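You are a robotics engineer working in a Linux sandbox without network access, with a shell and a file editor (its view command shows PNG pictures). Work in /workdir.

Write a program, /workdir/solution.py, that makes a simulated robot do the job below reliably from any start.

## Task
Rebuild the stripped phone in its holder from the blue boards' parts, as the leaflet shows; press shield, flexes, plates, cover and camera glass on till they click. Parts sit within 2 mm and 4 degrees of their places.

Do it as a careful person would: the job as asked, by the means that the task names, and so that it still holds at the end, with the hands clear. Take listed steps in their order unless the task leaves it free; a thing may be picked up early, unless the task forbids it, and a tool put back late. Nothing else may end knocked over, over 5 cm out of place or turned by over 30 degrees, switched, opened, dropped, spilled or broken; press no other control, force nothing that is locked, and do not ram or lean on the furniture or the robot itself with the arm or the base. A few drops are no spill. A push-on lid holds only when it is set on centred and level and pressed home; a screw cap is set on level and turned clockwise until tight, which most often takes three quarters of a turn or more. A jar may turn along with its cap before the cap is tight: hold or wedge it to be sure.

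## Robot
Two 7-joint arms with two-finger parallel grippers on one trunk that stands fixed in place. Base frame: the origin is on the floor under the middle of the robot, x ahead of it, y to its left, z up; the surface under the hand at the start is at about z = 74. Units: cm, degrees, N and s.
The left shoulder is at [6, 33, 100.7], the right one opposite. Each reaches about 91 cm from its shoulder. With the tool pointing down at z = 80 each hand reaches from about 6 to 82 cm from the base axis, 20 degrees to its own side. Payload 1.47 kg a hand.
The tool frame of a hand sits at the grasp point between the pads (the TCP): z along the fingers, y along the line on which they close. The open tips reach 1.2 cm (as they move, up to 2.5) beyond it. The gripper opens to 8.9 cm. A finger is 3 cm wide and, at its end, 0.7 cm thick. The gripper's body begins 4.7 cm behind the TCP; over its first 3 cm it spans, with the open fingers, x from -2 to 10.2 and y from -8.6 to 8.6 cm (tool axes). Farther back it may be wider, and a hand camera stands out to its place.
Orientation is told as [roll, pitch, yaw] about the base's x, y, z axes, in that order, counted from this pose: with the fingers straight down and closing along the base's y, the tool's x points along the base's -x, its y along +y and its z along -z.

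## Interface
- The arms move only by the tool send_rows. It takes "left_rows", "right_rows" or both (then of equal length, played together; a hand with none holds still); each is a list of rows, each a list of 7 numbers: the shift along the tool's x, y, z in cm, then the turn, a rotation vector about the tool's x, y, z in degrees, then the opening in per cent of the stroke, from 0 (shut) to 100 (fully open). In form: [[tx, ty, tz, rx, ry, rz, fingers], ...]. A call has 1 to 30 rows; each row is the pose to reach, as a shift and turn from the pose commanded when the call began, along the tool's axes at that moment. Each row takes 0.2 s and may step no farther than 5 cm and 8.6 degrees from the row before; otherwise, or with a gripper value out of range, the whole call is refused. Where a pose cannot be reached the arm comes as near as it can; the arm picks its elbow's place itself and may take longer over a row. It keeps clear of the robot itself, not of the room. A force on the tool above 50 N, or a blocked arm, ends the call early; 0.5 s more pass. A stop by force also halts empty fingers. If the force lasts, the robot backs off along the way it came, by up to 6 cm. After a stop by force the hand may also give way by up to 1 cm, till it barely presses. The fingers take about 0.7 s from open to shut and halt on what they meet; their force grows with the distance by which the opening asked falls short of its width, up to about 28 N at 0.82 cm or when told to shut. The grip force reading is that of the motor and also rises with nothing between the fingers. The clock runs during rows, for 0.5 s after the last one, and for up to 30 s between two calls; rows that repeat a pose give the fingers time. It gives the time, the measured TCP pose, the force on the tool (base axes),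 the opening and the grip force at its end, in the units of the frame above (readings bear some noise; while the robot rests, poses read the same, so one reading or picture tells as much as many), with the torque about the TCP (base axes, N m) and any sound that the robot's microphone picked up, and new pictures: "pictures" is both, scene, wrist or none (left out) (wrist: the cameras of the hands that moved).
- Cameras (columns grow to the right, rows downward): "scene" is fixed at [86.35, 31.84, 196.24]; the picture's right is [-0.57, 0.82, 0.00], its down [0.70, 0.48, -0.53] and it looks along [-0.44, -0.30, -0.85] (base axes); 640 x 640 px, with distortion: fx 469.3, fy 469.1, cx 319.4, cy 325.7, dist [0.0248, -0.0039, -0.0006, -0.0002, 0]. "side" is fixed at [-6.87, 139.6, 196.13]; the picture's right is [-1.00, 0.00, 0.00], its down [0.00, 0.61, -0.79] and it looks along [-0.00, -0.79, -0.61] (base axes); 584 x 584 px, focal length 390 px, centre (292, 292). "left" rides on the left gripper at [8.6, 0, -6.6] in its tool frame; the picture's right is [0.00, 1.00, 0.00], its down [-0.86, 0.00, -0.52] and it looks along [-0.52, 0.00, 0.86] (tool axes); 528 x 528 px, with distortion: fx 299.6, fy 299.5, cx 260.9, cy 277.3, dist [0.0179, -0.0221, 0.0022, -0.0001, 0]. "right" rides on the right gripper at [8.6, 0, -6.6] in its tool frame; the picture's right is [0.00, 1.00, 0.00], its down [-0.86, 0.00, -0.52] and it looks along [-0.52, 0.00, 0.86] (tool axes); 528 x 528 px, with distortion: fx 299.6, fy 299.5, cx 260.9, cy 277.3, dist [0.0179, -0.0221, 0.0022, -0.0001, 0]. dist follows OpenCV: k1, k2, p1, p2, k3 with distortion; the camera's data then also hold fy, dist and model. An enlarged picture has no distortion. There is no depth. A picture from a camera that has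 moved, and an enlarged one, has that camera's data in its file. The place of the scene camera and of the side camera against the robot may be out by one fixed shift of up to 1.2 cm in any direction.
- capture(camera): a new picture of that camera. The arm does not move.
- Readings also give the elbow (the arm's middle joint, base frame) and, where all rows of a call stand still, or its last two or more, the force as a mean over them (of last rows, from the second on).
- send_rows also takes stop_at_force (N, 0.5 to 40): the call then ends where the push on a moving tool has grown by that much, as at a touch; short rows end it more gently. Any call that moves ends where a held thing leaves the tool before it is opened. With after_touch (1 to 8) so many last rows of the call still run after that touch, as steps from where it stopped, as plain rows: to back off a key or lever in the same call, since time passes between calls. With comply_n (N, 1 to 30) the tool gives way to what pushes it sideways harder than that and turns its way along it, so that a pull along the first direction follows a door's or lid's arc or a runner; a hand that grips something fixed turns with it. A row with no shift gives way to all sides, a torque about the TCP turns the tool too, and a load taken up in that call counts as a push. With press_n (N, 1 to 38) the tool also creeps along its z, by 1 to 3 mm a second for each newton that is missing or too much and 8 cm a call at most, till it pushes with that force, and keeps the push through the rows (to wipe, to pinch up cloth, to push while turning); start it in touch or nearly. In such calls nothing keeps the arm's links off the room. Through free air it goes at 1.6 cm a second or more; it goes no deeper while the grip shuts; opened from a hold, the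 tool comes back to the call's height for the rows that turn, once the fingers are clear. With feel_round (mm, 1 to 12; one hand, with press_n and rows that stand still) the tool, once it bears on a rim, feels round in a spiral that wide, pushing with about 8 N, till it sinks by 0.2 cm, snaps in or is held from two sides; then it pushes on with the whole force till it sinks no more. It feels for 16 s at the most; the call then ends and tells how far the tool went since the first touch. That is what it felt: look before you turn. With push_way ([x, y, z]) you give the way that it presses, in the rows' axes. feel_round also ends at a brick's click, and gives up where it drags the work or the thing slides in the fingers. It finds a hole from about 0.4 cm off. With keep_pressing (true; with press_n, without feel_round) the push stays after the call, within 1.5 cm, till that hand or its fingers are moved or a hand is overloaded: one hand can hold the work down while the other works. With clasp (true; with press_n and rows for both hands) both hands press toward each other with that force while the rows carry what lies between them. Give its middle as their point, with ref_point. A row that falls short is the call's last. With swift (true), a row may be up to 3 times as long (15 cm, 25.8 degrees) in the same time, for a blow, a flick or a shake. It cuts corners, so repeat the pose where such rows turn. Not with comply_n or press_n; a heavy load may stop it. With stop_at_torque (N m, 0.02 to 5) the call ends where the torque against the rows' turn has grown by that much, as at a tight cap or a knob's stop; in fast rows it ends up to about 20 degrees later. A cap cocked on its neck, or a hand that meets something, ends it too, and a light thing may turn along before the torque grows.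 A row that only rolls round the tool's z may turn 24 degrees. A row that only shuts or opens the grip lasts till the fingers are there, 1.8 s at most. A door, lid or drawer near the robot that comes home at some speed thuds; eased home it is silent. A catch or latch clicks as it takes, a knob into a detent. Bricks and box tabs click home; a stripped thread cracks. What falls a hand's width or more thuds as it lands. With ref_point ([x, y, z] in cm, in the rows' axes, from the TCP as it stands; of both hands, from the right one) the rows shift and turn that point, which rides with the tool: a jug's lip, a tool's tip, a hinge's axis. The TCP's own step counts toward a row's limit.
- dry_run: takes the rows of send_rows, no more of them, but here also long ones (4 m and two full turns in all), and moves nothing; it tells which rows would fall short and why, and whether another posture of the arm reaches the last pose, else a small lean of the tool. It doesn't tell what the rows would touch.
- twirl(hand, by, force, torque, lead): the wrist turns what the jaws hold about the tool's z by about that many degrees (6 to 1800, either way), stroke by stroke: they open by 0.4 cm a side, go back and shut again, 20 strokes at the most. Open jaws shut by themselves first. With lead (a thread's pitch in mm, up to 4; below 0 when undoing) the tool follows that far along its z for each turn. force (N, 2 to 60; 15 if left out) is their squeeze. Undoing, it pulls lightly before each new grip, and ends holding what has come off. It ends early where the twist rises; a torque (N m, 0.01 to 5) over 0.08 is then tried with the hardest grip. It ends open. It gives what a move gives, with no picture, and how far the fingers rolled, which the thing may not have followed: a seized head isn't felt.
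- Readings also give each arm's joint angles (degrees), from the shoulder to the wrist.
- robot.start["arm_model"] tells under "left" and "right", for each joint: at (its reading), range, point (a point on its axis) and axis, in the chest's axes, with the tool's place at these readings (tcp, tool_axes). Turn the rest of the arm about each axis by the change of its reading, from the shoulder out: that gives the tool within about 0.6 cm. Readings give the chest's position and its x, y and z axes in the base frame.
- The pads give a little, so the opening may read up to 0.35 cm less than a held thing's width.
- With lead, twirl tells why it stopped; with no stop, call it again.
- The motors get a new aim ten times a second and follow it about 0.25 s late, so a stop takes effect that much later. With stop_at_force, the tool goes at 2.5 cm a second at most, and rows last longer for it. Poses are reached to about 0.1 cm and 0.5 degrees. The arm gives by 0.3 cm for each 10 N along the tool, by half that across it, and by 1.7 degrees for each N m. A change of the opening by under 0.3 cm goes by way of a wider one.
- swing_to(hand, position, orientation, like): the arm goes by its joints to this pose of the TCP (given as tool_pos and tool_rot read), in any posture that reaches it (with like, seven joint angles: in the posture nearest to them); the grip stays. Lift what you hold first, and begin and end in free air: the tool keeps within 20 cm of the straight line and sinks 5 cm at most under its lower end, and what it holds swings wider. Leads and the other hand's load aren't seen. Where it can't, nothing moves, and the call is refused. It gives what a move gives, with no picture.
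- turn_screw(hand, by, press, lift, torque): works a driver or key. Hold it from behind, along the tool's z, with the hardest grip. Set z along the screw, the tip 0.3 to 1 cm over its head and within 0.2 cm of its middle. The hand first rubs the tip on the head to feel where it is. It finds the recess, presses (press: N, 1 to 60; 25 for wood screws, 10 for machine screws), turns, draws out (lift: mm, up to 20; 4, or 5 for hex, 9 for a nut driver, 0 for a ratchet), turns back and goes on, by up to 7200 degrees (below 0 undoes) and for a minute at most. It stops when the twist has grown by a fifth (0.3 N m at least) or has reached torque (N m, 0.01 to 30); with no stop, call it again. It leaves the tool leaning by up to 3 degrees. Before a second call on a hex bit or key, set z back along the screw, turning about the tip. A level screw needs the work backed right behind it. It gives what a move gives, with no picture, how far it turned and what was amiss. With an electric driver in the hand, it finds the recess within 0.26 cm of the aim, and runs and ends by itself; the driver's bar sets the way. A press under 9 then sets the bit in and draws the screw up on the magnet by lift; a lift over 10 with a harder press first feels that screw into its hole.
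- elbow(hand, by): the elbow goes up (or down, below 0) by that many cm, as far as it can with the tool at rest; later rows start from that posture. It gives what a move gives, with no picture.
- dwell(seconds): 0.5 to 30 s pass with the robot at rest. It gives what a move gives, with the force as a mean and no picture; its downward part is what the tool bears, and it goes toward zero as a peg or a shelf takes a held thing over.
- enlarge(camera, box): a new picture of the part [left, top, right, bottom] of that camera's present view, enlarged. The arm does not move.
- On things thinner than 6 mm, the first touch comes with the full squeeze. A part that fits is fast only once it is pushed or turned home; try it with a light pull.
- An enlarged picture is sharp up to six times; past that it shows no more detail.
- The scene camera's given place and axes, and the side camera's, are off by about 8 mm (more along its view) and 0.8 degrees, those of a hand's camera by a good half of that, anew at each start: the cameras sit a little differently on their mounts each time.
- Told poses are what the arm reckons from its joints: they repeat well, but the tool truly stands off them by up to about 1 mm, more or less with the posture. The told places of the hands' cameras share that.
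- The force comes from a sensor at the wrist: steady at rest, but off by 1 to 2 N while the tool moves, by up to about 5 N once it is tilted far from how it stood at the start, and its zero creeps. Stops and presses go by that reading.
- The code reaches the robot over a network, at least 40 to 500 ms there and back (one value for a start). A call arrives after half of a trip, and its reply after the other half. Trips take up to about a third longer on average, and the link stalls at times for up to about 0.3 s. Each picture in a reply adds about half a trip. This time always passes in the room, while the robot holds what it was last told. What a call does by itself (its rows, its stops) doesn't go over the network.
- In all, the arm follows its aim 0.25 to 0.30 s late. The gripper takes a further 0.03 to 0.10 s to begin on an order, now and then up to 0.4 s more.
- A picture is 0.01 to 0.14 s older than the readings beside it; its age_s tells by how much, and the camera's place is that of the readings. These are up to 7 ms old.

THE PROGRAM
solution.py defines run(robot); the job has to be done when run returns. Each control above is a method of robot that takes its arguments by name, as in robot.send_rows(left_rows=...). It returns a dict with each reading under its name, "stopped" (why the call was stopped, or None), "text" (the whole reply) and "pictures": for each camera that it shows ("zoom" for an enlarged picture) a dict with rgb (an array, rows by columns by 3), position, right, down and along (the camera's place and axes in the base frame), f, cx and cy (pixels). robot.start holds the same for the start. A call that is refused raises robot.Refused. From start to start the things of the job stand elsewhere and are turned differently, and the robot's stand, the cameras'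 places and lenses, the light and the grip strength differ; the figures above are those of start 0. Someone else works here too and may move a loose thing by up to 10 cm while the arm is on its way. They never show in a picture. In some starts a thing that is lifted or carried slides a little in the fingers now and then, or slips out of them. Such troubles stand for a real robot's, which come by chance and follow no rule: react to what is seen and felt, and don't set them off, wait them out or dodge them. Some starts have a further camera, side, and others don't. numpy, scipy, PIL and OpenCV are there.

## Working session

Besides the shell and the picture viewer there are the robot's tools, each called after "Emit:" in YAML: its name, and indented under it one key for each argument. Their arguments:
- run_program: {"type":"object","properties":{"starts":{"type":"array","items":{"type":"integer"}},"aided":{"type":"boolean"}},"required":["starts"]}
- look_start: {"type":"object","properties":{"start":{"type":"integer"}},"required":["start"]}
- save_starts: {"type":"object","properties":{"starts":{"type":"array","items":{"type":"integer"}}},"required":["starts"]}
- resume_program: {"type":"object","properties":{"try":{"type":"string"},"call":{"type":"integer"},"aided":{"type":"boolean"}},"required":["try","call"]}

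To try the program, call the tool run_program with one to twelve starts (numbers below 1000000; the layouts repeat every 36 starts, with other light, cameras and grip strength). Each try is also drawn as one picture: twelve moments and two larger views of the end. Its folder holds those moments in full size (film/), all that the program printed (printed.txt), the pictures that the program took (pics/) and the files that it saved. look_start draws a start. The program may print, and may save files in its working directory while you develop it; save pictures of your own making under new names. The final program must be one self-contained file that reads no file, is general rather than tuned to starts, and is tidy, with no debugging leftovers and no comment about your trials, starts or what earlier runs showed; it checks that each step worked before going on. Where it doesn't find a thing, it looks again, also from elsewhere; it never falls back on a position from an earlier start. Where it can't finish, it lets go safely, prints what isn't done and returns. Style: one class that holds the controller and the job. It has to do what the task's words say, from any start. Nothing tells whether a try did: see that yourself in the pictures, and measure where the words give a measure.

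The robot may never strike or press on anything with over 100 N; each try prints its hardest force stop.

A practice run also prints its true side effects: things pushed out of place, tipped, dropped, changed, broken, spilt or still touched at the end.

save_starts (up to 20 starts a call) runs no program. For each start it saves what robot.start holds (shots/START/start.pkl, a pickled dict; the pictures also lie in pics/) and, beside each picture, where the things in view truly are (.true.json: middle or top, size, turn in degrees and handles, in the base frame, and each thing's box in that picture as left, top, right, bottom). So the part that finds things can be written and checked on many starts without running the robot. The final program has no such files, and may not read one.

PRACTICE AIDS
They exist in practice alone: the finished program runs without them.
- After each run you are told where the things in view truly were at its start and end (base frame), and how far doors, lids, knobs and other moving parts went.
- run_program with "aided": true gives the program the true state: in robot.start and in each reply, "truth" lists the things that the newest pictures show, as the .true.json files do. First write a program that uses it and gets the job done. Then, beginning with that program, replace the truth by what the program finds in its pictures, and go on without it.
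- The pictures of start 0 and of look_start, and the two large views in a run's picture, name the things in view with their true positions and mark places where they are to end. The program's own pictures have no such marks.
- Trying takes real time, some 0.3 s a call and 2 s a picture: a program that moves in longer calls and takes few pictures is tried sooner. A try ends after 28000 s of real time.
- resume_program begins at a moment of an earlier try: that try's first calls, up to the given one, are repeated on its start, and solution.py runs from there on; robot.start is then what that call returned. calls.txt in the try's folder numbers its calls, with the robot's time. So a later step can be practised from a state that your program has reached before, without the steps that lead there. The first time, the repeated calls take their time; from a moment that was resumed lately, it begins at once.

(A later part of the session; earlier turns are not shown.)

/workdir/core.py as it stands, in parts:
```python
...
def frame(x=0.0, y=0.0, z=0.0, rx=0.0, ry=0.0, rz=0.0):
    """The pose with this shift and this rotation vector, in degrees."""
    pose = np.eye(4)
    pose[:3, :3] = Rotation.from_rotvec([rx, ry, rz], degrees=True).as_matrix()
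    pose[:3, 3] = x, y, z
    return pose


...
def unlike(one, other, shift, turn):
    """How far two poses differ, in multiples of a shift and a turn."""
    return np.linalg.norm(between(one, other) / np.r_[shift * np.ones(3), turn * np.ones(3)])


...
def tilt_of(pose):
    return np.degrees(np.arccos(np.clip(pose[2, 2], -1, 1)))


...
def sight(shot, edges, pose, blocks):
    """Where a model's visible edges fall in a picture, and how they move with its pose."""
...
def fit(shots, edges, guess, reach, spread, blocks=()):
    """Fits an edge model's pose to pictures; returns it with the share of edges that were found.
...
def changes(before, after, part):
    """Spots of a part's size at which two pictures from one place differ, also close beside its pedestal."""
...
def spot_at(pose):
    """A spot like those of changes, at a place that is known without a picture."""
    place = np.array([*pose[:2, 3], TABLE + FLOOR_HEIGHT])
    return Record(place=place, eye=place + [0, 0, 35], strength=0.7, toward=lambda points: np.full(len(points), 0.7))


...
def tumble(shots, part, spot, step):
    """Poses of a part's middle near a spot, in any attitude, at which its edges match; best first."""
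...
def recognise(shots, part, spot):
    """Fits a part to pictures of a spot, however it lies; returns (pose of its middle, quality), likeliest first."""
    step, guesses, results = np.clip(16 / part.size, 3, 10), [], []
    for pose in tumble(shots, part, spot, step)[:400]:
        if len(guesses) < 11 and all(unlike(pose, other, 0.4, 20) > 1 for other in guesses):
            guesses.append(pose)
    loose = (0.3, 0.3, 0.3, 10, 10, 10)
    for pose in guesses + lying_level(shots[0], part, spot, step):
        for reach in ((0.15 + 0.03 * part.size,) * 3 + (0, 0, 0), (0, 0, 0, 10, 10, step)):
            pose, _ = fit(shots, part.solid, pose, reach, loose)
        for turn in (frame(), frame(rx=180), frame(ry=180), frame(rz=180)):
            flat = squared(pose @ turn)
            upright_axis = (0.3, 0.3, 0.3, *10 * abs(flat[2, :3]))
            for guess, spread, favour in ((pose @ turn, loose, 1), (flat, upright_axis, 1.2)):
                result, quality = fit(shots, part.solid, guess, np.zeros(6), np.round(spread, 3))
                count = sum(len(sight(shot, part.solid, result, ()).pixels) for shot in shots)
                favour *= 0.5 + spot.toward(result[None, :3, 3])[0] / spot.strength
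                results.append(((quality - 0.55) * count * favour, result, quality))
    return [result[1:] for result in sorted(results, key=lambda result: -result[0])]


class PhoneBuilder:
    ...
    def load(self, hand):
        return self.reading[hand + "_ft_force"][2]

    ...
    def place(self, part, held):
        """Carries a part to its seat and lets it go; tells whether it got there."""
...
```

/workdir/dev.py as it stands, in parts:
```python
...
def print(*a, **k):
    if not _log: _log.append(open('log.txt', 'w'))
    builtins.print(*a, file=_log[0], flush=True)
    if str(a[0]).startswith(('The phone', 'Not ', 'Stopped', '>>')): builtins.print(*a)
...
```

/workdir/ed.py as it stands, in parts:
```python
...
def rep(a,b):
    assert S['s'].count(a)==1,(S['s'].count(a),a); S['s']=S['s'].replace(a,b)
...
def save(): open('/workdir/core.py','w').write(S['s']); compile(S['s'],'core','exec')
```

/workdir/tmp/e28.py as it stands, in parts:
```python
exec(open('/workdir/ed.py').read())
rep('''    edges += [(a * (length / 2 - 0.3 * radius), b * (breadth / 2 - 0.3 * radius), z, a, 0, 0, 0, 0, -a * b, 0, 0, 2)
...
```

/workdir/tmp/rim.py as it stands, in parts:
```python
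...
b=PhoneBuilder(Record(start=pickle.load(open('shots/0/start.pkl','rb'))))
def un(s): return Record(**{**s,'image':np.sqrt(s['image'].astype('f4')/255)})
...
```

```bash
cd /workdir && sed -n 940,1410p core.py
```

```text
    def sound(self, hand, place):
        """The height at which the fingertips meet a surface that is seen at this place."""
        for _ in range(3):
            self.reach(hand, tool_for(level(place) @ frame(z=1.6), 1), 1)
            height = self.touch(hand, place[2, 3], 0.4)
            self.lift(hand, 2, pace=1)
            if height is not None and abs(height - place[2, 3]) < 0.25:
                return height
        raise RuntimeError(f"the {hand} hand does not feel a surface where it is seen")

    def study(self, hand):
        """Takes the heights of a hand's board and of the phone's floor by touch, and measures the phone."""
        self.use(hand)
        self.board[hand][2, 3] = self.sound(hand, self.board[hand] @ frame(0, -9 if hand == "right" else -8))
        for part in self.parts.values():
            if part.hand == hand:
                part.pose = part.pedestal = self.board[hand] @ frame(*part.home, PEDESTAL)
        self.reach(hand, tool_for(level(self.phone[hand]) @ frame(0.8, -0.3, 1.6), 1), 1)
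        self.phone[hand] = self.measure_phone(hand, near=False)
        middle = self.phone[hand] @ frame(0.8, -0.3)
        self.floor[hand] = self.sound(hand, middle) - middle[2, 3]
        for front in (False, True):
            self.overviews[hand, front] = [self.overview(hand, front)]

    def seat_of(self, part):
        """The part's place in the phone's frame."""
        return self.fitted[part.seat[0]] @ frame(*part.seat[1:])

    def goal(self, part, phone):
        """A part's seat in the phone as seen, level and at the height at which the fingers meet it."""
        doubt = np.clip((phone[2, 3] - self.phone[part.hand][2, 3]) / 2, -0.05, 0.05)
        return level(frame(z=self.floor[part.hand] - doubt) @ phone @ self.seat_of(part))

    def near_seat(self, part):
        seat = self.goal(part, self.phone[part.hand])
        return np.linalg.norm((part.pose - seat)[:3, 3]) < 1.1 and tilt_of(part.pose) < 30

    def table(self, hand):
        return self.board[hand][2, 3] - BOARD_THICKNESS

    def obstacles(self, part):
        """Boxes round all that stands on the table but this part."""
        phone = self.phone[part.hand]
        boxes = [block(phone, shape) for shape in (HOLDER, BEZEL, *TABS)]
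        boxes += [block(self.board[hand], BOARDS[hand]) for hand in SIDE]
        boxes += [(phone @ pose, half) for pose, half in self.phone_outline()[1]]
        for other in self.parts.values():
            boxes.append(block(other.pedestal, (0, 0, *0.75 * np.array(other.shapes[0][2:4]), 0, 0, 0)))
            if other.name != part.name and other.name not in self.fitted:
                boxes += [block(other.pose, shape) for shape in other.shapes]
        return boxes

    def buried(self, part, pose):
        """Whether a pose puts a part inside what is known to stand there."""
        middle = (pose @ part.middle)[None, :3, 3]
        return headroom(middle, self.table(part.hand), self.obstacles(part)) < -0.25 - 0.02 * part.size

    def holds(self, part):
        return abs(self.gap(part.hand) - part.width) < 0.2 and self.reading[part.hand + "_gripper_force"] > 2.5

    def view(self, part, pose):
        return self.look(part.hand, pose[:3, 3], part.size + 2.5)

    def measure(self, part, place, reach, spread):
        """Measures a part that should lie at a place, or else near it; returns its pose and the fit's quality."""
        shots, step = [self.view(part, place)], np.clip(12 / part.size, 1, 8)
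        pose, quality = fit(shots, part.edges, place, reach, spread)
        if quality < 0.8:
            yaws = yaw_of(place) + np.arange(-30, 30, step)
            found = search(shots[0], part.edges, place[:3, 3] + [0, 0, part.top], 1.5, yaws, 20)
            tilt = np.linalg.inv(level(place, 0)) @ place
            other, better = max((fit(shots, part.edges, level(match, 0) @ tilt, (0.15, 0.15, 0, 0, 0, step),
                                     (0.3, 0.3, 0.1, 0, 0, step)) for match in found), key=lambda result: result[1])
            if better > quality + 0.08:
                return other, better
        return pose, quality

    def approach(self, part, place):
        """Brings the open fingers over a place and measures the part there; returns how well it is seen, or 0."""
        for _ in range(2):
            over = self.at_ease(part.hand, place @ part.grip, max(place[2, 3], TABLE + 1.2) + 1.6)
            if not self.reach(part.hand, tool_for(over, part.width), min(part.width + 0.7, STROKE)):
                return 0
            pose, quality = self.measure(part, place, (0.5, 0.5, 0, 0, 0, 2), (1, 1, 0, 0, 0, 1))
            if quality < 0.66 or self.buried(part, pose):
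                return 0
            shift, place = between(place, pose), pose
            if np.linalg.norm(shift[:2]) < 0.7 and abs(shift[5]) < 4:
                break
        part.pose = place
        return quality

    def confirm(self, part, place):
        """Checks by sight and touch that a part lies at a place, and leaves the open fingers over it."""
        quality = self.approach(part, place)
        if not quality or tilt_of(part.pose) > 6 or part.clicks and self.near_seat(part):
            return quality > part.sure
        proud = self.feel(part, part.spots[0] if part.pocket else (0, 0, part.top))
        self.lift(part.hand, 1.3)
        if proud is None:
            return False
        height = part.pose[2, 3] + proud
        quality = self.approach(part, frame(z=proud) @ part.pose)
        misfit = height - part.pose[2, 3]
        part.pose = frame(z=misfit) @ part.pose
        return quality > part.sure - 0.06 and abs(misfit) < 0.2

    def examine(self, part, spot):
        """Looks at a spot from three sides; returns an upright and an overturned (quality, pose), likelier first."""
        shots, finds = [], {}
        right, left = (5 - OVERSTEP, None) if part.hand == "left" else (WALL + 5, OVERSTEP - 5)
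        for back, side in ((6, -5), (13, 0), (6, 5)):
            x, y = spot.place[0] - back - 0.3 * part.size, np.clip(spot.place[1], right, left) + side
            self.reach(part.hand, tool_for(frame(x, y, TABLE + 6 + 0.6 * part.size, rz=-90), 0, 31), 0)
            shots.append(self.look(part.hand, spot.place, 1.6 * part.size + 4))
        others = [other.pose @ other.middle for other in self.parts.values()
                  if other is not part and other.size < 1.6 * part.size]
        others += [self.phone[part.hand] @ frame(*head) for head in SCREW_HEADS]
        for middle, quality in recognise(shots, part, spot)[:40]:
            pose = middle @ np.linalg.inv(part.middle)
            taken = any(np.linalg.norm((middle - other)[:3, 3]) < 0.4 for other in others)
            if quality > 0.92 - 0.45 * spot.strength and not taken and not self.buried(part, pose):
                alike = (pose @ frame(rz=spin) for spin in range(0, 360, symmetry(part.shapes)))
                pose = max(alike, key=lambda twin: twin[:3, 0] @ part.pedestal[:3, 0] - 2 * abs(twin[2, 0]))
                finds.setdefault(tilt_of(pose) < 45, (quality, pose))
        return list(finds.values())

    def recognised(self, part, spots):
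        """Looks for a part at some spots and notes the first find that bears a check, the doubtful ones last."""
        def bears(pose):
            part.pose = pose
            return tilt_of(pose) > 6 and not self.near_seat(part) or self.confirm(part, pose)

        doubtful = []
        for spot in spots:
            finds = self.examine(part, spot)
            if finds and finds[0][0] > 0.7 and bears(finds.pop(0)[1]):
                return True
            doubtful += finds
        return any(bears(pose) for _, pose in sorted(doubtful, key=lambda find: -find[0])[:3])

    def locate(self, part):
        """Finds a stray part by what has changed on the table: lately, since the start, in front, on the other side."""
        last, phone, (other_hand,) = part.pose, self.phone[part.hand], set(SIDE) - {part.hand}
        done = [other for other in self.parts.values() if other.name in self.fitted]
        laid_in_front = between(phone, last)[1] < FORECOURT + 6

        def promise(spot):
            from_pedestal, from_last = (apart(frame(*spot.place), place) for place in (part.pedestal, last))
            return spot.strength - 0.4 * (from_pedestal < 1) + 0.2 * (from_last < 2 + part.size / 2)

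        def explained(spot):
            return any(apart(frame(*spot.place), place) < 2 for other in done for place in (other.pedestal, other.pose))

        def in_reach(spot):
            strain = min(self.strain(part.hand, frame(*spot.place, rz=k * EASY_TURN / 2 - 90)) for k in range(-2, 3))
            overstep = -SIDE[part.hand] * spot.place[1] - OVERSTEP
            return max(strain, overstep) < 2 + part.size / 2 and between(phone, frame(*spot.place))[1] > FORECOURT - 12

        views = [(part.hand, False, -1), (part.hand, False, 0), (other_hand, False, 0)]
        views.insert(0 if laid_in_front else 2, (part.hand, True, 0))
        for hand, front, earlier in views:
            spots = changes(self.overviews[hand, front][earlier], self.overview(hand, front), part)
            if front and laid_in_front:
                spots.append(spot_at(last @ part.middle))
            spots = [spot for spot in spots if in_reach(spot) and (earlier or not explained(spot))]
            self.use(part.hand)
            if self.recognised(part, sorted(spots, key=promise, reverse=True)[:4]):
                return
            if earlier and any(self.confirm(part, level(place)) for place in (last, part.pedestal)):
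                return
        raise RuntimeError(f"the {part.name} is not found lying where it can be gripped")

    def best_grip(self, part):
        """The pads' frame and width that suit a part where it lies: the usual ones, unless others have more room."""
        _, _, length, breadth, radius, bottom, top = part.shapes[0]
        depth, boxes = part.grip[2, 3], self.obstacles(part)
        shallow = part.pose @ frame(z=max(top - 0.25, bottom + 0.05, depth) - depth)
        grips = [(part.grip, part.width, -0.2 * (tilt_of(part.pose) < 6) - 0.5 * self.near_seat(part))]
        for turn in (0, 90, -90, 180):
            width, side = (breadth, length) if turn % 180 else (length, breadth)
            grips += [(frame(rz=turn) @ frame(0, share * (side - 2 * radius), depth, rx=roll), width,
                       0.3 * abs(share) + abs(roll) / 400)
                      for share in (0, -0.2, 0.2, -0.4, 0.4) for roll in (0, 20, -20, -40) if width + 0.7 < STROKE]

        def cost(grip, width, bother):
            pads = shallow @ grip
            room = headroom(apply(pads, hand_points(width)), self.table(part.hand), boxes)
            failures = sum(np.exp(-unlike(grip, tried, 1, 30)) for tried in part.tried)
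            bother += abs(heading_of(pads)) / 600 + abs(pads[2, 0]) + 2 * self.strain(part.hand, pads) + 0.2 * failures
            bother += 0.5 * is_steep(tool_for(pads, width)) + 2 * max(-0.8 - pads[2, 1], 0)
            return bother - min(3 * room + 0.15, room / 2, 0.1)

        grip, width, _ = min(grips, key=lambda entry: cost(*entry))
        part.tried.append(grip)
        return grip, width

    def free_wrist(self, part):
        """Bends the wrist the other way if the arm, as it stands over a part, could not carry it to its seat.

        A downward bend shortens the arm's reach, and has to leave some to spare.
        """
        hand, here = part.hand, self.aim[part.hand]
        bend = self.reading[hand + "_joint angles"][5]
        seat = level(self.goal(part, self.phone[hand]), -1) @ np.linalg.inv(level(part.pose, 0)) @ here
        way = between(here, frame(2.5 * (bend < 0)) @ seat)
        short = "short" in self.robot.dry_run(**{hand + "_rows": [[*way.tolist(), 50]]})["text"]
        if short or bend < 0 and self.posture(hand, seat, bend)[3] < STRETCHED + 22:
            self.cross(hand, here, -bend)
            self.travel(hand, here, self.opening[hand])
            self.approach(part, part.pose)

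    def pick(self, part):
        """Lifts a part from where it was measured; returns its pose in the tool's frame, or None."""
        hand, width, thin = part.hand, part.width, part.top < 0.2
        wide, squeeze = self.opening[hand], width - part.pinch
        grip = tool_for(part.pose @ part.grip, width)
        self.move(hand, (frame(z=1) @ grip, wide, 1))
        for deeper in (0, 0.09, 0.18):
            target = frame(z=-deeper) @ grip
            free = self.move(hand, (frame(z=0.3) @ target, wide, 0.35), (target, wide, 0.15), stop_at_force=3)
            if not free:
                short = self.tip(hand)[2, 3] + (-0.04 if thin else 0.02) - (target @ corner(width))[2, 3]
                target = frame(z=max(short, 0)) @ target
            self.move(hand, (target, wide, 1), (target, width + 0.1, 1), (target, squeeze, 1))
            on_pads = self.gap(hand) > width - (0.03 if thin else 0.06)
            if on_pads or self.clicked or not free or deeper > 0.1:
                break
            self.move(hand, (target, wide, 1))
        if self.clicked or not self.holds(part):
            squeeze = wide
            self.move(hand, (target, wide, 1))
        held = np.linalg.inv(self.tool(hand)) @ part.pose
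        height = max(TABLE + 3 + 0.1 * part.size - part.pose[2, 3], 1 + 0.1 * part.size)
        self.move(hand, (frame(z=0.3) @ target, squeeze, 0.3), (frame(z=height) @ target, squeeze, 0.8))
        if self.holds(part):
            return held
        self.let_go(hand)
        return None

    def regard(self, part, held):
        """Measures how a part sits in the fingers, which centre it; returns its pose in the tool's frame."""
        tool, pads, pivot = self.tool(part.hand), corner(part.width), part.grip
        guess = tool @ pads @ frame(0, *(np.linalg.inv(pads) @ held @ pivot)[1:3, 3])
        length, sag = part.shapes[0][2], 2 if part.width < 0.6 else 0
        pose, quality = fit([self.view(part, tool @ held)], moved(np.linalg.inv(pivot), part.edges), guess,
                            (0, 0.5, 0, 0, 0, 0.3 * length + 2 * part.twist),
                            (0.005 + 0.004 * part.twist, 0.3, 0, sag, sag / 5, 0.06 * length + part.twist))
        return np.linalg.inv(tool) @ (pose if quality > 0.5 else guess) @ np.linalg.inv(pivot)

    def release(self, part, target):
        """Opens the fingers at a tool pose, or just above it if they bear on something there."""
        hand, squeeze, ajar = part.hand, self.opening[part.hand], part.width + AJAR
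        unloaded = self.load(hand)
        self.move(hand, (frame(z=0.4) @ target, squeeze, 0.4), (target, squeeze, 0.2))
        if self.load(hand) > unloaded + 0.9:
            target = frame(z=0.04 + (self.load(hand) - unloaded) / 28) @ target
            self.move(hand, (target, squeeze, 1))
        above = frame(z=1.3) @ target
        self.move(hand, (target, ajar, 1), (target, ajar, 1), (above, ajar, 0.45), (above, min(ajar + 1.8, STROKE), 1))

    def carry(self, part, held, place, height):
        """Carries a part to a height over a place; returns its pose in the tool's frame, or None if it is lost."""
        hand, hover = part.hand, frame(z=height) @ place @ np.linalg.inv(held)
        arrived = self.travel(hand, hover, self.opening[hand])
        if not arrived and self.holds(part):
            arrived = self.cross(hand, hover) and self.travel(hand, hover, self.opening[hand])
        if arrived and self.holds(part):
            part.pose = place
            return self.regard(part, held)
        here = level(self.tool(hand) @ held, part.pose[2, 3])
        behind = (part.pose - here)[:3, 3] * min(2 * PACE / (apart(part.pose, here) + 1e-6), 1)
        part.pose = place if arrived else frame(*behind) @ here
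        self.let_go(hand)
        return None

    def place(self, part, held):
        """Carries a part to its seat and lets it go; tells whether it got there."""
        hand, height = part.hand, 1.2 - part.shapes[0][5] - 0.6 * self.seat_of(part)[2, 3]
        held = self.carry(part, held, self.goal(part, self.phone[hand]), height)
        if held is None:
            return False
        phone = self.measure_phone(hand, [block(self.tool(hand) @ held, part.shapes[0], 0.05)])
        drop = max(part.clear - (np.linalg.inv(held) @ corner(part.width))[2, 3], 0.02)
        over_seat = self.goal(part, phone) @ frame(0, DRAG * part.width + part.drift, drop)
        self.release(part, over_seat @ np.linalg.inv(held))
        return True

    def lay_down(self, loose, spot):
        """Picks a loose part up and lets it go just above the table, at a spot's place and in its attitude."""
        hand, width = loose.hand, loose.width

        def lowered():
            tips = apply(np.linalg.inv(held), [(x, 0, finger_length(width)) for x in (-1.5, 1.5)])
            hull = apply(np.linalg.inv(loose.base) @ loose.middle, loose.solid[:, :3])
            return frame(z=self.table(hand) + 0.08 - apply(spot, np.vstack([tips, hull]))[:, 2].min()) @ spot

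        over = frame(z=max(TABLE + 1.2 - loose.pose[2, 3], 0) + 1.6) @ tool_for(loose.pose @ loose.grip, width)
        if not self.reach(hand, over, width + 0.7):
            return False
        pose, quality = self.measure(loose, loose.pose, (0.4, 0.4, 0, 0, 0, 2), (0.5, 0.5, 0, 0, 0, 1))
        loose.pose = pose if quality > 0.66 else loose.pose
        held = self.pick(loose)
        if held is not None:
            held = self.carry(loose, held, lowered(), 3.5 + 0.1 * loose.size)
        if held is None:
            return False
        self.release(loose, lowered() @ np.linalg.inv(held))
        loose.tried.clear()
        return True

    def set_aside(self, part):
        """Takes a part that lies badly for its usual grip a step toward lying well on the clear table.

        Returns None if it lies well already, and else whether it has been laid down upright.
        """
        hand, loose = part.hand, lying(part)
        free = frame(-SIDE[hand] * max(6 - part.size / 2, 0), CLEARING if loose.upright else FORECOURT)
        spot = level(self.phone[hand] @ free, self.table(hand))
        tilt, heading = tilt_of(loose.pose), abs(heading_of(loose.pose))
        if not loose.upright and apart(loose.pose, spot) < 6 and tilt < 15 and heading < 40:
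            near_end = min(0.5 - loose.shapes[0][3] / 2, 0) * loose.flat
            loose.grip = np.linalg.inv(loose.pose) @ level(loose.pose) @ loose.grip @ frame(y=near_end, rx=STEEP)
            spot = spot @ frame(rx=-104 if loose.flat else -80)
        else:
            loose.grip, loose.width = self.best_grip(loose)
            if loose.grip is part.grip and tilt < 6 and heading < EASY_TURN:
                return None
            turn, limit = frame(rz=yaw_of(loose.grip)), 90 if apart(loose.pose, spot) < 2 else EASY_TURN
            spot = self.at_ease(hand, spot @ turn, limit=limit) @ np.linalg.inv(turn)
        done = self.lay_down(loose, spot)
        part.pose = loose.pose @ np.linalg.inv(loose.base)
        return done and loose.upright

    def inspect(self, part, phone):
        """Measures a part in the phone; returns its pose in its seat's frame, or None."""
        seat, turn = phone @ self.seat_of(part), 1.5 if part.pocket else 5
        pose, quality = self.measure(part, seat @ frame(z=0.1 * part.clicks), (0.3, 0.3, 0, 0, 0, turn),
                                     (0.2, 0.2, 0.006 * part.size, 0, 0, turn))
        if quality < 0.6:
            return None
        offset = level(np.linalg.inv(seat) @ pose, 0)
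        part.pose = self.goal(part, phone) @ offset
        return offset

    def feel(self, part, spot):
        """Sets the shut fingertips on a spot of a part; returns how proud it stands, or None."""
        place = self.at_ease(part.hand, part.pose @ frame(*spot))
        self.reach(part.hand, tool_for(frame(z=1) @ place, 0.1), 0.1)
        height = self.touch(part.hand, place[2, 3] + 0.15, 0.4)
        return None if height is None else height - place[2, 3]

    def slide(self, part, offset, wedge):
        """Draws a part toward its seat under a fingertip.

        wedge: if the way is across the phone, the fingers' slant bears on the part's rear edge instead.
        """
        hand = part.hand
        spot = np.array(max(part.ends or part.spots, key=lambda point: np.linalg.norm(apply(offset, point) - point)))
        way = spot - apply(offset, spot)
        wedge &= abs(way[1]) > abs(way[0])
        if wedge:
            breadth = next(shape[3] for shape in part.shapes if shape[6] == spot[2])
            spot = spot - [0, np.sign(way[1]) * (breadth / 2 + 0.1), 0]
        if self.feel(part, spot) is not None:
            down = frame(z=-0.1) @ self.aim[hand]
            beyond = 0.15 if wedge else 0.08 if part.pocket else 0.02
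            way = part.pose[:3, :3] @ way * (1 + beyond / np.linalg.norm(way))
            self.move(hand, (down, 0.1, 1), (down, 0.1, 1), *[(frame(*way) @ down, 0.1, 0.1)] * 3)
        self.lift(hand, 1.3)
        self.lift(hand, 0, opening=STROKE)

    def press(self, part):
        """Feels whether a part lies flat, and presses it if it has to click; tells whether it is home."""
        slack = 0.01 * part.checks
        for spot in part.spots:
            proud = self.feel(part, spot)
            if part.clicks and proud is not None and -0.15 < proud < 0.25 + 2 * slack:
                self.push(part.hand)
            else:
                self.lift(part.hand, 1.3)
        if part.clicks or proud is None:
            return part.clicks and self.clicked
        flat = -0.12 - slack < proud < (0.08 if part.pocket else 0.13) + slack
        if flat and part.pocket:
            self.floor[part.hand] += np.clip((proud - 0.025) / 2, -0.04, 0.04)
        return flat

    def settle(self, part):
        """Checks a part that lies under the open fingers at its seat and brings it home; tells whether it is."""
        for attempt in range(4):
            offset = self.inspect(part, self.measure_phone(part.hand))
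            if offset is None:
                if not self.clicked:
                    return False
                offset = np.eye(4)
            if self.clicked or sits(part, offset, 0.01 * attempt):
                if self.press(part):
                    self.fitted[part.name] = self.seat_of(part) @ offset
                    return True
            elif part.eager or apart(offset, np.eye(4)) > 1 or abs(yaw_of(offset)) > (12 if part.pocket else MAX_TURN):
                return False
            part.checks += 1
            self.slide(part, offset, part.pocket and attempt != 2)
        return False

    def fit_part(self, part):
        """Picks, places and checks a part, and fetches it again where it goes astray."""
        self.overviews[part.hand, False][1:] = [self.overview(part.hand)]
        self.clicked, unchecked = False, self.fitted.pop(part.name, None) is not None
        known = True
        for attempt in range(16):
            if not (known and (self.confirm if attempt else self.approach)(part, part.pose)):
                self.locate(part)
            if not ((unchecked or self.clicked) and self.near_seat(part)):
                unchecked = True
                astray = attempt or unlike(part.pedestal, part.pose, 1, np.array([8, 8, 30])) > 0.7
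                known = self.set_aside(part) if astray else None
                if known is not None:
                    continue
                self.free_wrist(part)
                held = self.pick(part)
                if held is None or not self.place(part, held):
                    continue
            part.eager &= attempt < 9
            if self.settle(part):
                return
            unchecked, known = False, attempt % 3 < 2
        raise RuntimeError(f"the {part.name} does not go home")

    def review(self, names):
        """Looks once more at loose parts in the phone, and refits any that has left its place."""
        hand = self.active
        self.reach(hand, tool_for(level(self.phone[hand]) @ frame(0, -6.5, 4), 0), 0)
        phone = self.measure_phone(hand)
        parts = [self.parts[name] for name in names]
        offsets = [self.inspect(Record(**{**vars(part), "hand": hand}), phone) for part in parts]
        for part, offset in zip(parts, offsets):
            if offset is None or not sits(part, offset, 0.04):
                self.fit_part(part)

    def prepare(self):
        for hand in SIDE:
            self.survey(hand)
        self.active = "left"
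        for hand in ("right", "left"):
            self.study(hand)

    def work(self):
        try:
            self.prepare()
            for part in self.parts.values():
                if part.traps:
                    self.review(part.traps)
                self.fit_part(part)
        except (RuntimeError, self.robot.Refused) as trouble:
            print("Stopped:", trouble)
        if self.active:
            self.let_go(self.active)
            self.park(self.active)
        missing = [name for name in self.parts if name not in self.fitted]
        print("Not fitted: " + ", ".join(missing) if missing else "The phone is rebuilt.")


def run(robot):
    PhoneBuilder(robot).work()
```

```bash
cd /workdir && cat tmp/rim.py; echo ------; cat tmp/rim2.py; echo ------; cat m11.py; echo -----; cat mdrop.py; echo ----; cat ed.py; nproc; free -g
```

```text
import sys,glob,pickle; sys.path.insert(0,'/workdir')
from core import *
np.set_printoptions(suppress=True,precision=2,linewidth=200)
b=PhoneBuilder(Record(start=pickle.load(open('shots/0/start.pkl','rb'))))
def un(s): return Record(**{**s,'image':np.sqrt(s['image'].astype('f4')/255)})
def overlay(shot, edges, pose, half=70):
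    im = np.ascontiguousarray((shot.image ** 1.5 * 255).astype('u1')[..., ::-1]); c=project(shot,pose[None,:3,3])[0].astype(int).clip(half,527-half)
    im=cv2.resize(im[c[1]-half:c[1]+half,c[0]-half:c[0]+half],None,fx=3,fy=3,interpolation=cv2.INTER_CUBIC)
    for p in sight(shot, edges, pose, ()).pixels: cv2.circle(im, tuple(np.rint(((p-c+half)*3+1) * 16).astype(int)), 24, (0, 0, 255), -1, cv2.LINE_AA, 4)
    return im
if __name__=='__main__':
    rows=[]
    for f in ('r065','r087'):
        d=pickle.load(open(f'runs/050_start170/{f}_coin_motor.pkl','rb')); part=b.parts[d['name']]; shots=[un(s) for s in d['views']]
        guess=frame(40.7,3.35,74.5,rz=-6)@frame(rx=-90); ims=[]
        for s in shots:
            p,q=fit([s],part.solid,guess,(.4,0,.4,0,0,0),(.3,.01,.3,10,10,10)); print(f,p[:3,3],q,len(sight(s,part.solid,p,()).pixels)); ims.append(overlay(s,part.solid,p))
        p,q=fit(shots,part.solid,guess,(.4,.4,.4,0,0,0),(.3,.3,.3,10,10,10)); print(' all',p[:3,3],q)
        rows+=[np.hstack(ims),np.hstack([overlay(s,part.solid,p) for s in shots])]
    cv2.imwrite('tmp/a.png',np.vstack(rows))
------
import sys,importlib,time; sys.path.insert(0,'/workdir/tmp')
from rim import *
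import core_v16 as old
ob=old.PhoneBuilder(Record(start=pickle.load(open('shots/0/start.pkl','rb'))))
for f in sorted(sum((glob.glob(g) for g in sys.argv[1:]),[])):
    d=pickle.load(open(f,'rb')); part=b.parts[d['name']]; shots=[un(s) for s in d['views']]
    part.pedestal=frame(0,0,0)
    sp=[s for s in changes(un(d['before']),un(d['after']),part) if np.linalg.norm(s.place-d['place'])<.3]
    spot=sp[0] if sp else spot_at(frame(*d['place']))
    t=time.time(); r=recognise(shots,part,spot); p,q=d['best']
    print(f[5:],round(float(spot.strength),2),'old',p[:3,3],round(tilt_of(p)),round(q,2),'| new',*[f'{p[:3,3]} {tilt_of(p):.0f} {q:.2f};' for p,q in r[:2]],round(time.time()-t,1))
------
class Drop(Dev):
    armed = None
    def carry(s, part, held, place, height):
        if s.armed is None: return super().carry(part, held, place, height)
        f, roll = s.armed; s.armed = None; hand = part.hand
        here = s.aim[hand]; end = frame(z=height) @ place @ np.linalg.inv(held); end[2, 3] = max(here[2, 3], end[2, 3]); way = between(here, end)
        n = int(np.ceil(np.linalg.norm(way[:3]) / PACE)); k = int(f * n); at = lambda j: here @ frame(*(way * min(j, n) / n))
        if roll:
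            s.move(hand, (at(k), s.opening[hand], PACE)); t = s.tip(hand); there = frame(z=2.5 + 0.3 * part.size) @ t @ frame(rx=roll) @ np.linalg.inv(t) @ s.aim[hand]
            s.travel(hand, there, s.opening[hand]); s.move(hand, (s.aim[hand], part.width + .5, 1), (s.aim[hand], part.width + .5, 1))
        else: s.move(hand, *[(at(j), s.opening[hand] if j <= k else part.width + .25, 1.3) for j in range(1, k + 5)])
        part.pose = level(s.tool(hand) @ held, part.pose[2, 3]); print('DROP', part.name, round(f, 2), roll, s.tip(hand)[:3, 3])
        return None
    def look(s, hand, point, size):
        return super().look(hand, point, size)
    budget = 1e9
    def capture(s, hand):
        if s.robot.n > s.budget: raise RuntimeError('call budget of the harness')
        r = s.robot.capture(camera=hand); s.seen = r.get('truth') or []; return s.shot(hand, r['pictures'][hand])
    def truth(s, part):
        key = {'battery': 'slim battery', 'dock plate': 'dock cover', 'board plate': 'board cover'}.get(part.name, part.name)
        for t in getattr(s, 'seen', []):
            if key in t['name']: print('TRUTH', t.get('centre'), t.get('yaw'), t.get('tilt')); s.tilts.setdefault(part.name, t.get('tilt'))
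    def place(s, part, held):
        if part.name in s.todo: s.armed = s.todo.pop(part.name)
        return super().place(part, held)
def run(robot):
    b = Drop(robot); b.tilts = {}
    b.todo = {}; b.prepare(); part = b.parts['coin motor']; hand = part.hand
    b.use(hand); b.approach(part, part.pose); held = b.pick(part)
    spot = level(b.phone[hand] @ frame(5.5, FORECOURT), b.table(hand))
    held = b.carry(part, held, frame(z=.5) @ spot, 3.5)
    t = b.tip(hand); there = t @ frame(rx=-68) @ np.linalg.inv(t) @ b.aim[hand]
    b.travel(hand, there, b.opening[hand]); b.move(hand, (frame(z=-1.2) @ there, b.opening[hand], .5))
    b.move(hand, (b.aim[hand], 1.5, 1), (b.aim[hand], 1.5, 1)); b.lift(hand, 4)
    part.pose = spot @ frame(rx=-80); n0 = b.robot.n; b.budget = n0 + 300
    try: b.fit_part(part); res = 'ok'
    except (RuntimeError, robot.Refused) as e: res = 'FAIL ' + str(e)
    print('>>', b.tilts, res, b.robot.n - n0)
    raise SystemError('end of harness')
-----
class Drop(Dev):
    armed = None
    def carry(s, part, held, place, height):
        if s.armed is None: return super().carry(part, held, place, height)
        f, roll = s.armed; s.armed = None; hand = part.hand
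        here = s.aim[hand]; end = frame(z=height) @ place @ np.linalg.inv(held); end[2, 3] = max(here[2, 3], end[2, 3]); way = between(here, end)
        n = int(np.ceil(np.linalg.norm(way[:3]) / PACE)); k = int(f * n); at = lambda j: here @ frame(*(way * min(j, n) / n))
        if roll:
            s.move(hand, (at(k), s.opening[hand], PACE)); t = s.tip(hand); there = frame(z=2.5 + 0.3 * part.size) @ t @ frame(rx=roll) @ np.linalg.inv(t) @ s.aim[hand]
            s.travel(hand, there, s.opening[hand]); s.move(hand, (s.aim[hand], part.width + .5, 1), (s.aim[hand], part.width + .5, 1))
        else: s.move(hand, *[(at(j), s.opening[hand] if j <= k else part.width + .25, 1.3) for j in range(1, k + 5)])
        part.pose = level(s.tool(hand) @ held, part.pose[2, 3]); print('DROP', part.name, round(f, 2), roll, s.tip(hand)[:3, 3])
        return None
    def look(s, hand, point, size):
        return super().look(hand, point, size)
    budget = 1e9
    def capture(s, hand):
        if s.robot.n > s.budget: raise RuntimeError('call budget of the harness')
        r = s.robot.capture(camera=hand); s.seen = r.get('truth') or []; return s.shot(hand, r['pictures'][hand])
    def truth(s, part):
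        key = {'battery': 'slim battery', 'dock plate': 'dock cover', 'board plate': 'board cover'}.get(part.name, part.name)
        for t in getattr(s, 'seen', []):
            if key in t['name']: print('TRUTH', t.get('centre'), t.get('yaw'), t.get('tilt')); s.tilts.setdefault(part.name, t.get('tilt'))
    def place(s, part, held):
        if part.name in s.todo: s.armed = s.todo.pop(part.name)
        return super().place(part, held)
----
# tiny edit helper: rep(old,new), method(name,text)
import re
S={'s':open('/workdir/core.py').read()}
def rep(a,b):
    assert S['s'].count(a)==1,(S['s'].count(a),a); S['s']=S['s'].replace(a,b)
def method(name,text,indent='    '):
    s=S['s']; m=re.search(r'^'+indent+r'def '+name+r'\(',s,re.M); assert m,name
    e=re.compile(r'^\n+(?=('+indent+r'(def |# |@))|def |class )',re.M).search(s,m.end())
    S['s']=s[:m.start()]+(text.strip('\n')+'\n' if text else '')+s[e.start()+(0 if text else 1):]
def save(): open('/workdir/core.py','w').write(S['s']); compile(S['s'],'core','exec')
2
               total        used        free      shared  buff/cache   available
Mem:               3           0           3           0           0           3
Swap:              0           0           0
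```

```bash
cd /workdir && cat > tmp/rim3.py <<'E'
import sys,time; sys.path.insert(0,'/workdir/tmp')
from rim import *
for f in ('r065','r087'):
    d=pickle.load(open(f'runs/050_start170/{f}_coin_motor.pkl','rb')); part=b.parts[d['name']]; shots=[un(s) for s in d['views']]
    part.pedestal=frame(0,0,0)
    sp=[s for s in changes(un(d['before']),un(d['after']),part) if np.linalg.norm(s.place-d['place'])<.3]
    spot=sp[0] if sp else spot_at(frame(*d['place']))
    print(f,'spot',spot.place,spot.eye,spot.strength,len(sp))
    ray=spot.eye-spot.place; print('on ray at 74.5',spot.place+ray*(74.5-spot.place[2])/ray[2])
    guess=frame(40.7,3.35,74.5,rz=-6)@frame(rx=-90)
    for g in (guess,guess@frame(rx=180)):
        p,q=fit(shots,part.solid,g,(.4,.4,.4,0,0,0),(.3,.3,.3,10,10,10)); print(' true',p[:3,3],p[:3,2],q,[len(sight(s,part.solid,p,()).pixels) for s in shots])
    t=tumble(shots,part,spot,10)
    for k,x in enumerate(t[:15]): print(k,x[:3,3],x[:3,2])
    print([(k,x[:3,3].round(2),x[:3,2].round(2)) for k,x in enumerate(t) if abs(x[:3,2]@p[:3,2])>.97])
E
python3 tmp/rim3.py; python3 tmp/rim.py
```

```text
r065 spot [41.35  2.82 75.65] [ 52.86  -2.94 107.32] 0.7758033 1
on ray at 74.5 [40.93  3.03 74.5 ]
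 true [40.72  3.31 74.42] [ 0.11  0.99 -0.01] 0.8174603174603174 [38, 28, 59]
 true [40.72  3.3  74.44] [-0.1  -0.99  0.02] 0.704 [59, 28, 39]
0 [40.62  3.25 74.45] [-0.43  0.25  0.87]
1 [40.69  3.25 74.05] [-0.26  0.    0.97]
2 [40.69  3.25 74.05] [ 0.   -0.26  0.97]
3 [40.62  3.25 74.05] [0. 0. 1.]
4 [40.77  3.25 74.05] [-0.5   0.    0.87]
5 [40.69  3.25 74.05] [-0.18  0.18  0.97]
6 [40.62  3.21 74.25] [-0.18 -0.18  0.97]
7 [40.55  3.18 74.45] [-0.25  0.43  0.87]
8 [40.62  3.21 74.25] [ 0.18 -0.18  0.97]
9 [40.62  3.29 74.25] [ 0.26 -0.    0.97]
10 [40.69  3.18 74.05] [0.18 0.18 0.97]
11 [40.77  3.29 74.25] [-0.71  0.    0.71]
12 [40.7   3.29 74.25] [-0.43 -0.25  0.87]
13 [40.62  3.29 74.25] [ 0.   -0.5   0.87]
14 [40.7   3.29 74.25] [-0.25 -0.43  0.87]
[(87, array([40.7 ,  3.29, 74.25]), array([0., 1., 0.])), (96, array([40.62,  3.29, 74.25]), array([0.26, 0.97, 0.  ])), (97, array([40.7 ,  3.29, 74.25]), array([-0.26, -0.97,  0.  ])), (101, array([40.7 ,  3.29, 74.25]), array([ 0., -1.,  0.]))]
r087 spot [41.23  4.19 75.65] [ 50.16  18.46 110.89] 0.79718614 1
on ray at 74.5 [40.93  3.72 74.5 ]
 true [40.72  3.31 74.41] [ 0.1   0.99 -0.01] 0.7777777777777778 [39, 28, 59]
 true [40.71  3.3  74.44] [-0.1  -1.    0.02] 0.744 [58, 28, 39]
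0 [40.68  3.25 74.05] [0. 0. 1.]
1 [40.66  3.26 74.25] [-0.26  0.    0.97]
2 [40.61  3.25 74.05] [ 0.26 -0.    0.97]
3 [40.68  3.33 74.05] [ 0.   -0.26  0.97]
4 [40.73  3.26 74.25] [-0.5   0.    0.87]
5 [40.61  3.33 74.05] [ 0.18 -0.18  0.97]
6 [40.66  3.19 74.25] [-0.18 -0.18  0.97]
7 [40.59  3.34 74.25] [-0.43 -0.25  0.87]
8 [40.68  3.18 74.05] [0.   0.26 0.97]
9 [40.68  3.25 74.05] [-0.18  0.18  0.97]
10 [40.66  3.26 74.25] [-0.25 -0.43  0.87]
11 [40.59  3.26 74.25] [0.18 0.18 0.97]
12 [40.66  3.26 74.25] [0.   0.5  0.87]
13 [40.75  3.18 74.05] [-0.25  0.43  0.87]
14 [40.82  3.25 74.05] [-0.43  0.25  0.87]
[(82, array([40.64,  3.27, 74.45]), array([ 0., -1.,  0.])), (83, array([40.64,  3.34, 74.45]), array([0., 1., 0.])), (87, array([40.73,  3.26, 74.25]), array([-0.26, -0.97,  0.  ])), (91, array([40.66,  3.26, 74.25]), array([0.26, 0.97, 0.  ]))]
r065 [40.71  3.28 74.5 ] 0.8461538461538461 38
r065 [40.69  3.28 74.5 ] 0.8928571428571429 28
r065 [40.72  3.33 74.5 ] 0.8305084745762712 59
 all [40.72  3.31 74.42] 0.8174603174603174
r087 [40.69  3.29 74.5 ] 0.8461538461538461 39
r087 [40.68  3.26 74.5 ] 0.8571428571428571 28
r087 [40.71  3.35 74.5 ] 0.7407407407407407 59
 all [40.72  3.31 74.41] 0.7777777777777778
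```

View /workdir/tmp/a.png

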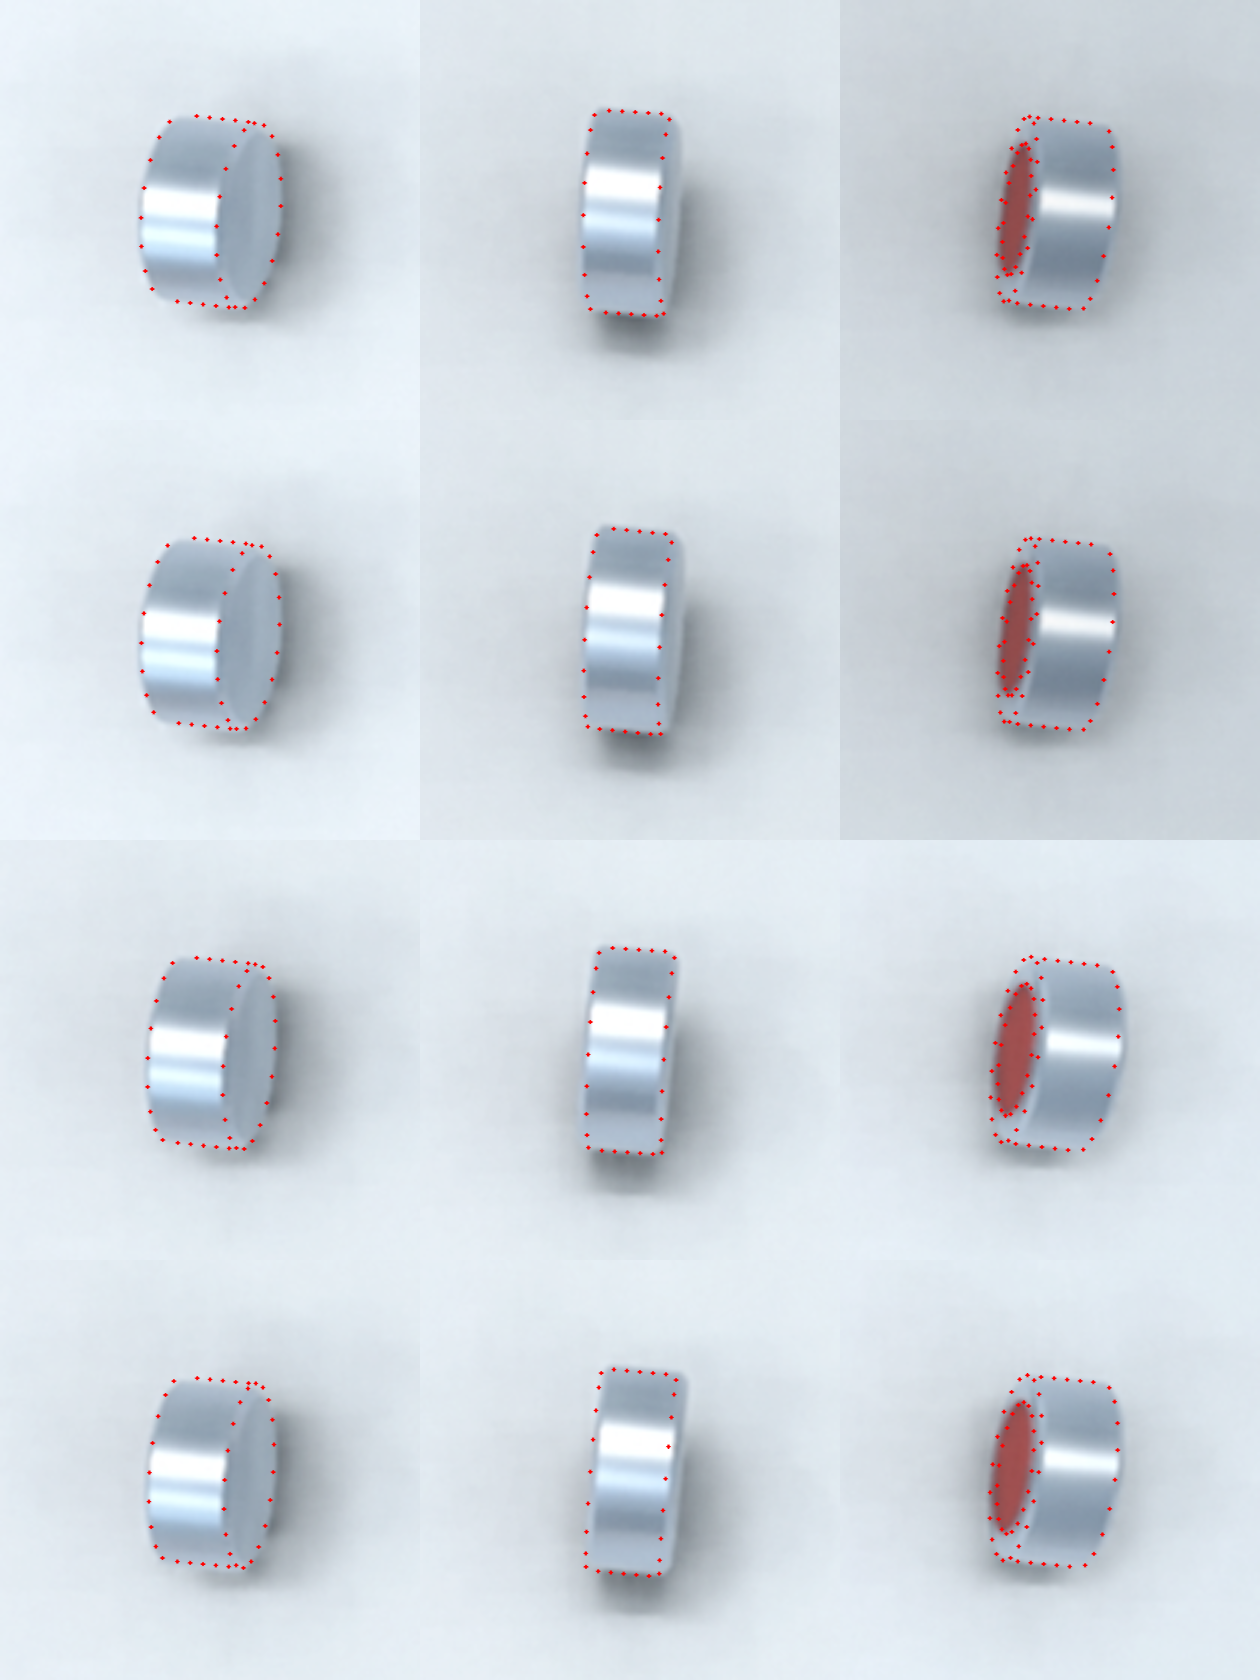

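```bash
cd /workdir && cp core.py core_v17.py && cat > tmp/e29.py <<'E'
exec(open('/workdir/ed.py').read())
rep('''    for pose in tumble(shots, part, spot, step)[:400]:
        if len(guesses) < 11 and all(unlike(pose, other, 0.4, 20) > 1 for other in guesses):
            guesses.append(pose)
''','''    poses = tumble(shots, part, spot, step)
    on_side = [pose for pose in poses if abs(tilt_of(pose) - 90) < 1]
    for choice, most in ((on_side, 3), (poses, 14)):
        for pose in choice[:400]:
            if len(guesses) < most and all(unlike(pose, other, 0.4, 20) > 1 for other in guesses):
                guesses.append(pose)
''')
save()
E
python3 tmp/e29.py && time python3 tmp/rim2.py 'runs/050*/r0*.pkl' 'runs/050*/r1*.pkl' 2>&1 | tail -40; ls runs/050*/*.pkl | wc -l; find runs -name 'r*.pkl' | wc -l
```

```text
050_start170/r065_coin_motor.pkl 0.78 old [40.63  3.03 73.97] 166 0.44 | new [40.72  3.31 74.42] 90 0.83; [40.72  3.31 74.42] 90 0.83; 3.6
050_start170/r066_coin_motor.pkl 0.7 old [43.12  3.55 74.05] 165 0.0 | new [43.55  2.55 74.05] 165 0.00; [43.55  2.55 74.05] 165 0.00; 3.5
050_start170/r067_coin_motor.pkl 0.36 old [53.75 20.48 74.46] 180 0.46 | new [53.78 20.52 74.39] 169 0.41; [53.78 20.52 74.39] 169 0.41; 3.4
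050_start170/r068_coin_motor.pkl 0.34 old [52.61 21.52 75.72] 113 0.32 | new [52.76 20.96 75.72] 111 0.41; [52.76 20.96 75.72] 111 0.41; 3.3
050_start170/r070_coin_motor.pkl 0.33 old [ 77.52 -16.59  75.94] 67 0.51 | new [ 77.52 -16.53  75.93] 68 0.52; [ 77.52 -16.53  75.93] 68 0.52; 3.3
050_start170/r082_coin_motor.pkl 0.38 old [50.45 23.82 76.89] 155 0.03 | new [50.52 24.38 76.71] 153 0.04; [50.52 24.38 76.71] 153 0.04; 3.5
050_start170/r083_coin_motor.pkl 0.36 old [53.31 20.52 73.57] 66 0.42 | new [53.06 20.58 74.73] 68 0.51; [53.06 20.58 74.74] 68 0.51; 3.5
050_start170/r084_coin_motor.pkl 0.34 old [48.66 17.24 75.25] 165 0.0 | new [49.49 18.58 74.05] 165 0.00; [49.49 18.58 74.05] 165 0.00; 3.3
050_start170/r085_coin_motor.pkl 0.33 old [53.79 20.54 74.4 ] 167 0.42 | new [53.8  20.54 74.3 ] 170 0.42; [53.8  20.54 74.3 ] 170 0.42; 3.4
050_start170/r087_coin_motor.pkl 0.8 old [40.72  3.35 74.39] 180 0.51 | new [40.72  3.31 74.41] 90 0.82; [40.72  3.31 74.41] 90 0.82; 3.4
050_start170/r088_coin_motor.pkl 0.33 old [67.62 -1.91 76.23] 173 0.39 | new [67.52 -1.86 76.32] 158 0.40; [67.52 -1.86 76.32] 158 0.40; 3.3
050_start170/r089_coin_motor.pkl 0.29 old [66.59 -7.65 75.64] 90 0.39 | new [66.55 -7.75 75.73] 114 0.45; [66.55 -7.75 75.73] 114 0.44; 3.3
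050_start171/r065_coin_motor.pkl 0.7 old [43.86 -6.95 74.25] 165 0.0 | new [43.58 -7.24 74.45] 165 0.00; [43.58 -7.24 74.45] 165 0.00; 3.1
050_start171/r066_coin_motor.pkl 0.67 old [39.76 -5.83 74.06] 162 0.79 | new [39.74 -5.85 74.21] 167 0.81; [39.74 -5.85 74.21] 167 0.81; 3.1
050_start171/r073_coin_motor.pkl 0.7 old [39.69 -5.89 74.33] 180 0.74 | new [39.71 -5.83 74.2 ] 163 0.80; [39.71 -5.83 74.2 ] 163 0.80; 3.3
050_start171/r077_coin_motor.pkl 0.8 old [44.22 -6.88 74.29] 0 0.73 | new [44.22 -6.88 74.29] 0 0.78; [44.22 -6.88 74.29] 0 0.78; 3.5
050_start173/r065_coin_motor.pkl 0.7 old [48.56 -2.21 74.05] 165 0.0 | new [48.28 -2.49 74.05] 165 0.00; [48.28 -2.49 74.05] 165 0.00; 3.4
050_start173/r066_coin_motor.pkl 0.76 old [40.19 -5.64 74.21] 8 0.76 | new [40.18 -5.64 74.23] 9 0.84; [40.18 -5.64 74.23] 9 0.84; 3.6
050_start174/r065_coin_motor.pkl 0.79 old [47.94  2.69 74.21] 0 0.74 | new [47.9   2.7  74.21] 9 0.85; [47.9   2.7  74.21] 9 0.85; 3.5
312
20
real	1m14.886s
user	1m55.959s
sys	0m0.471s
```

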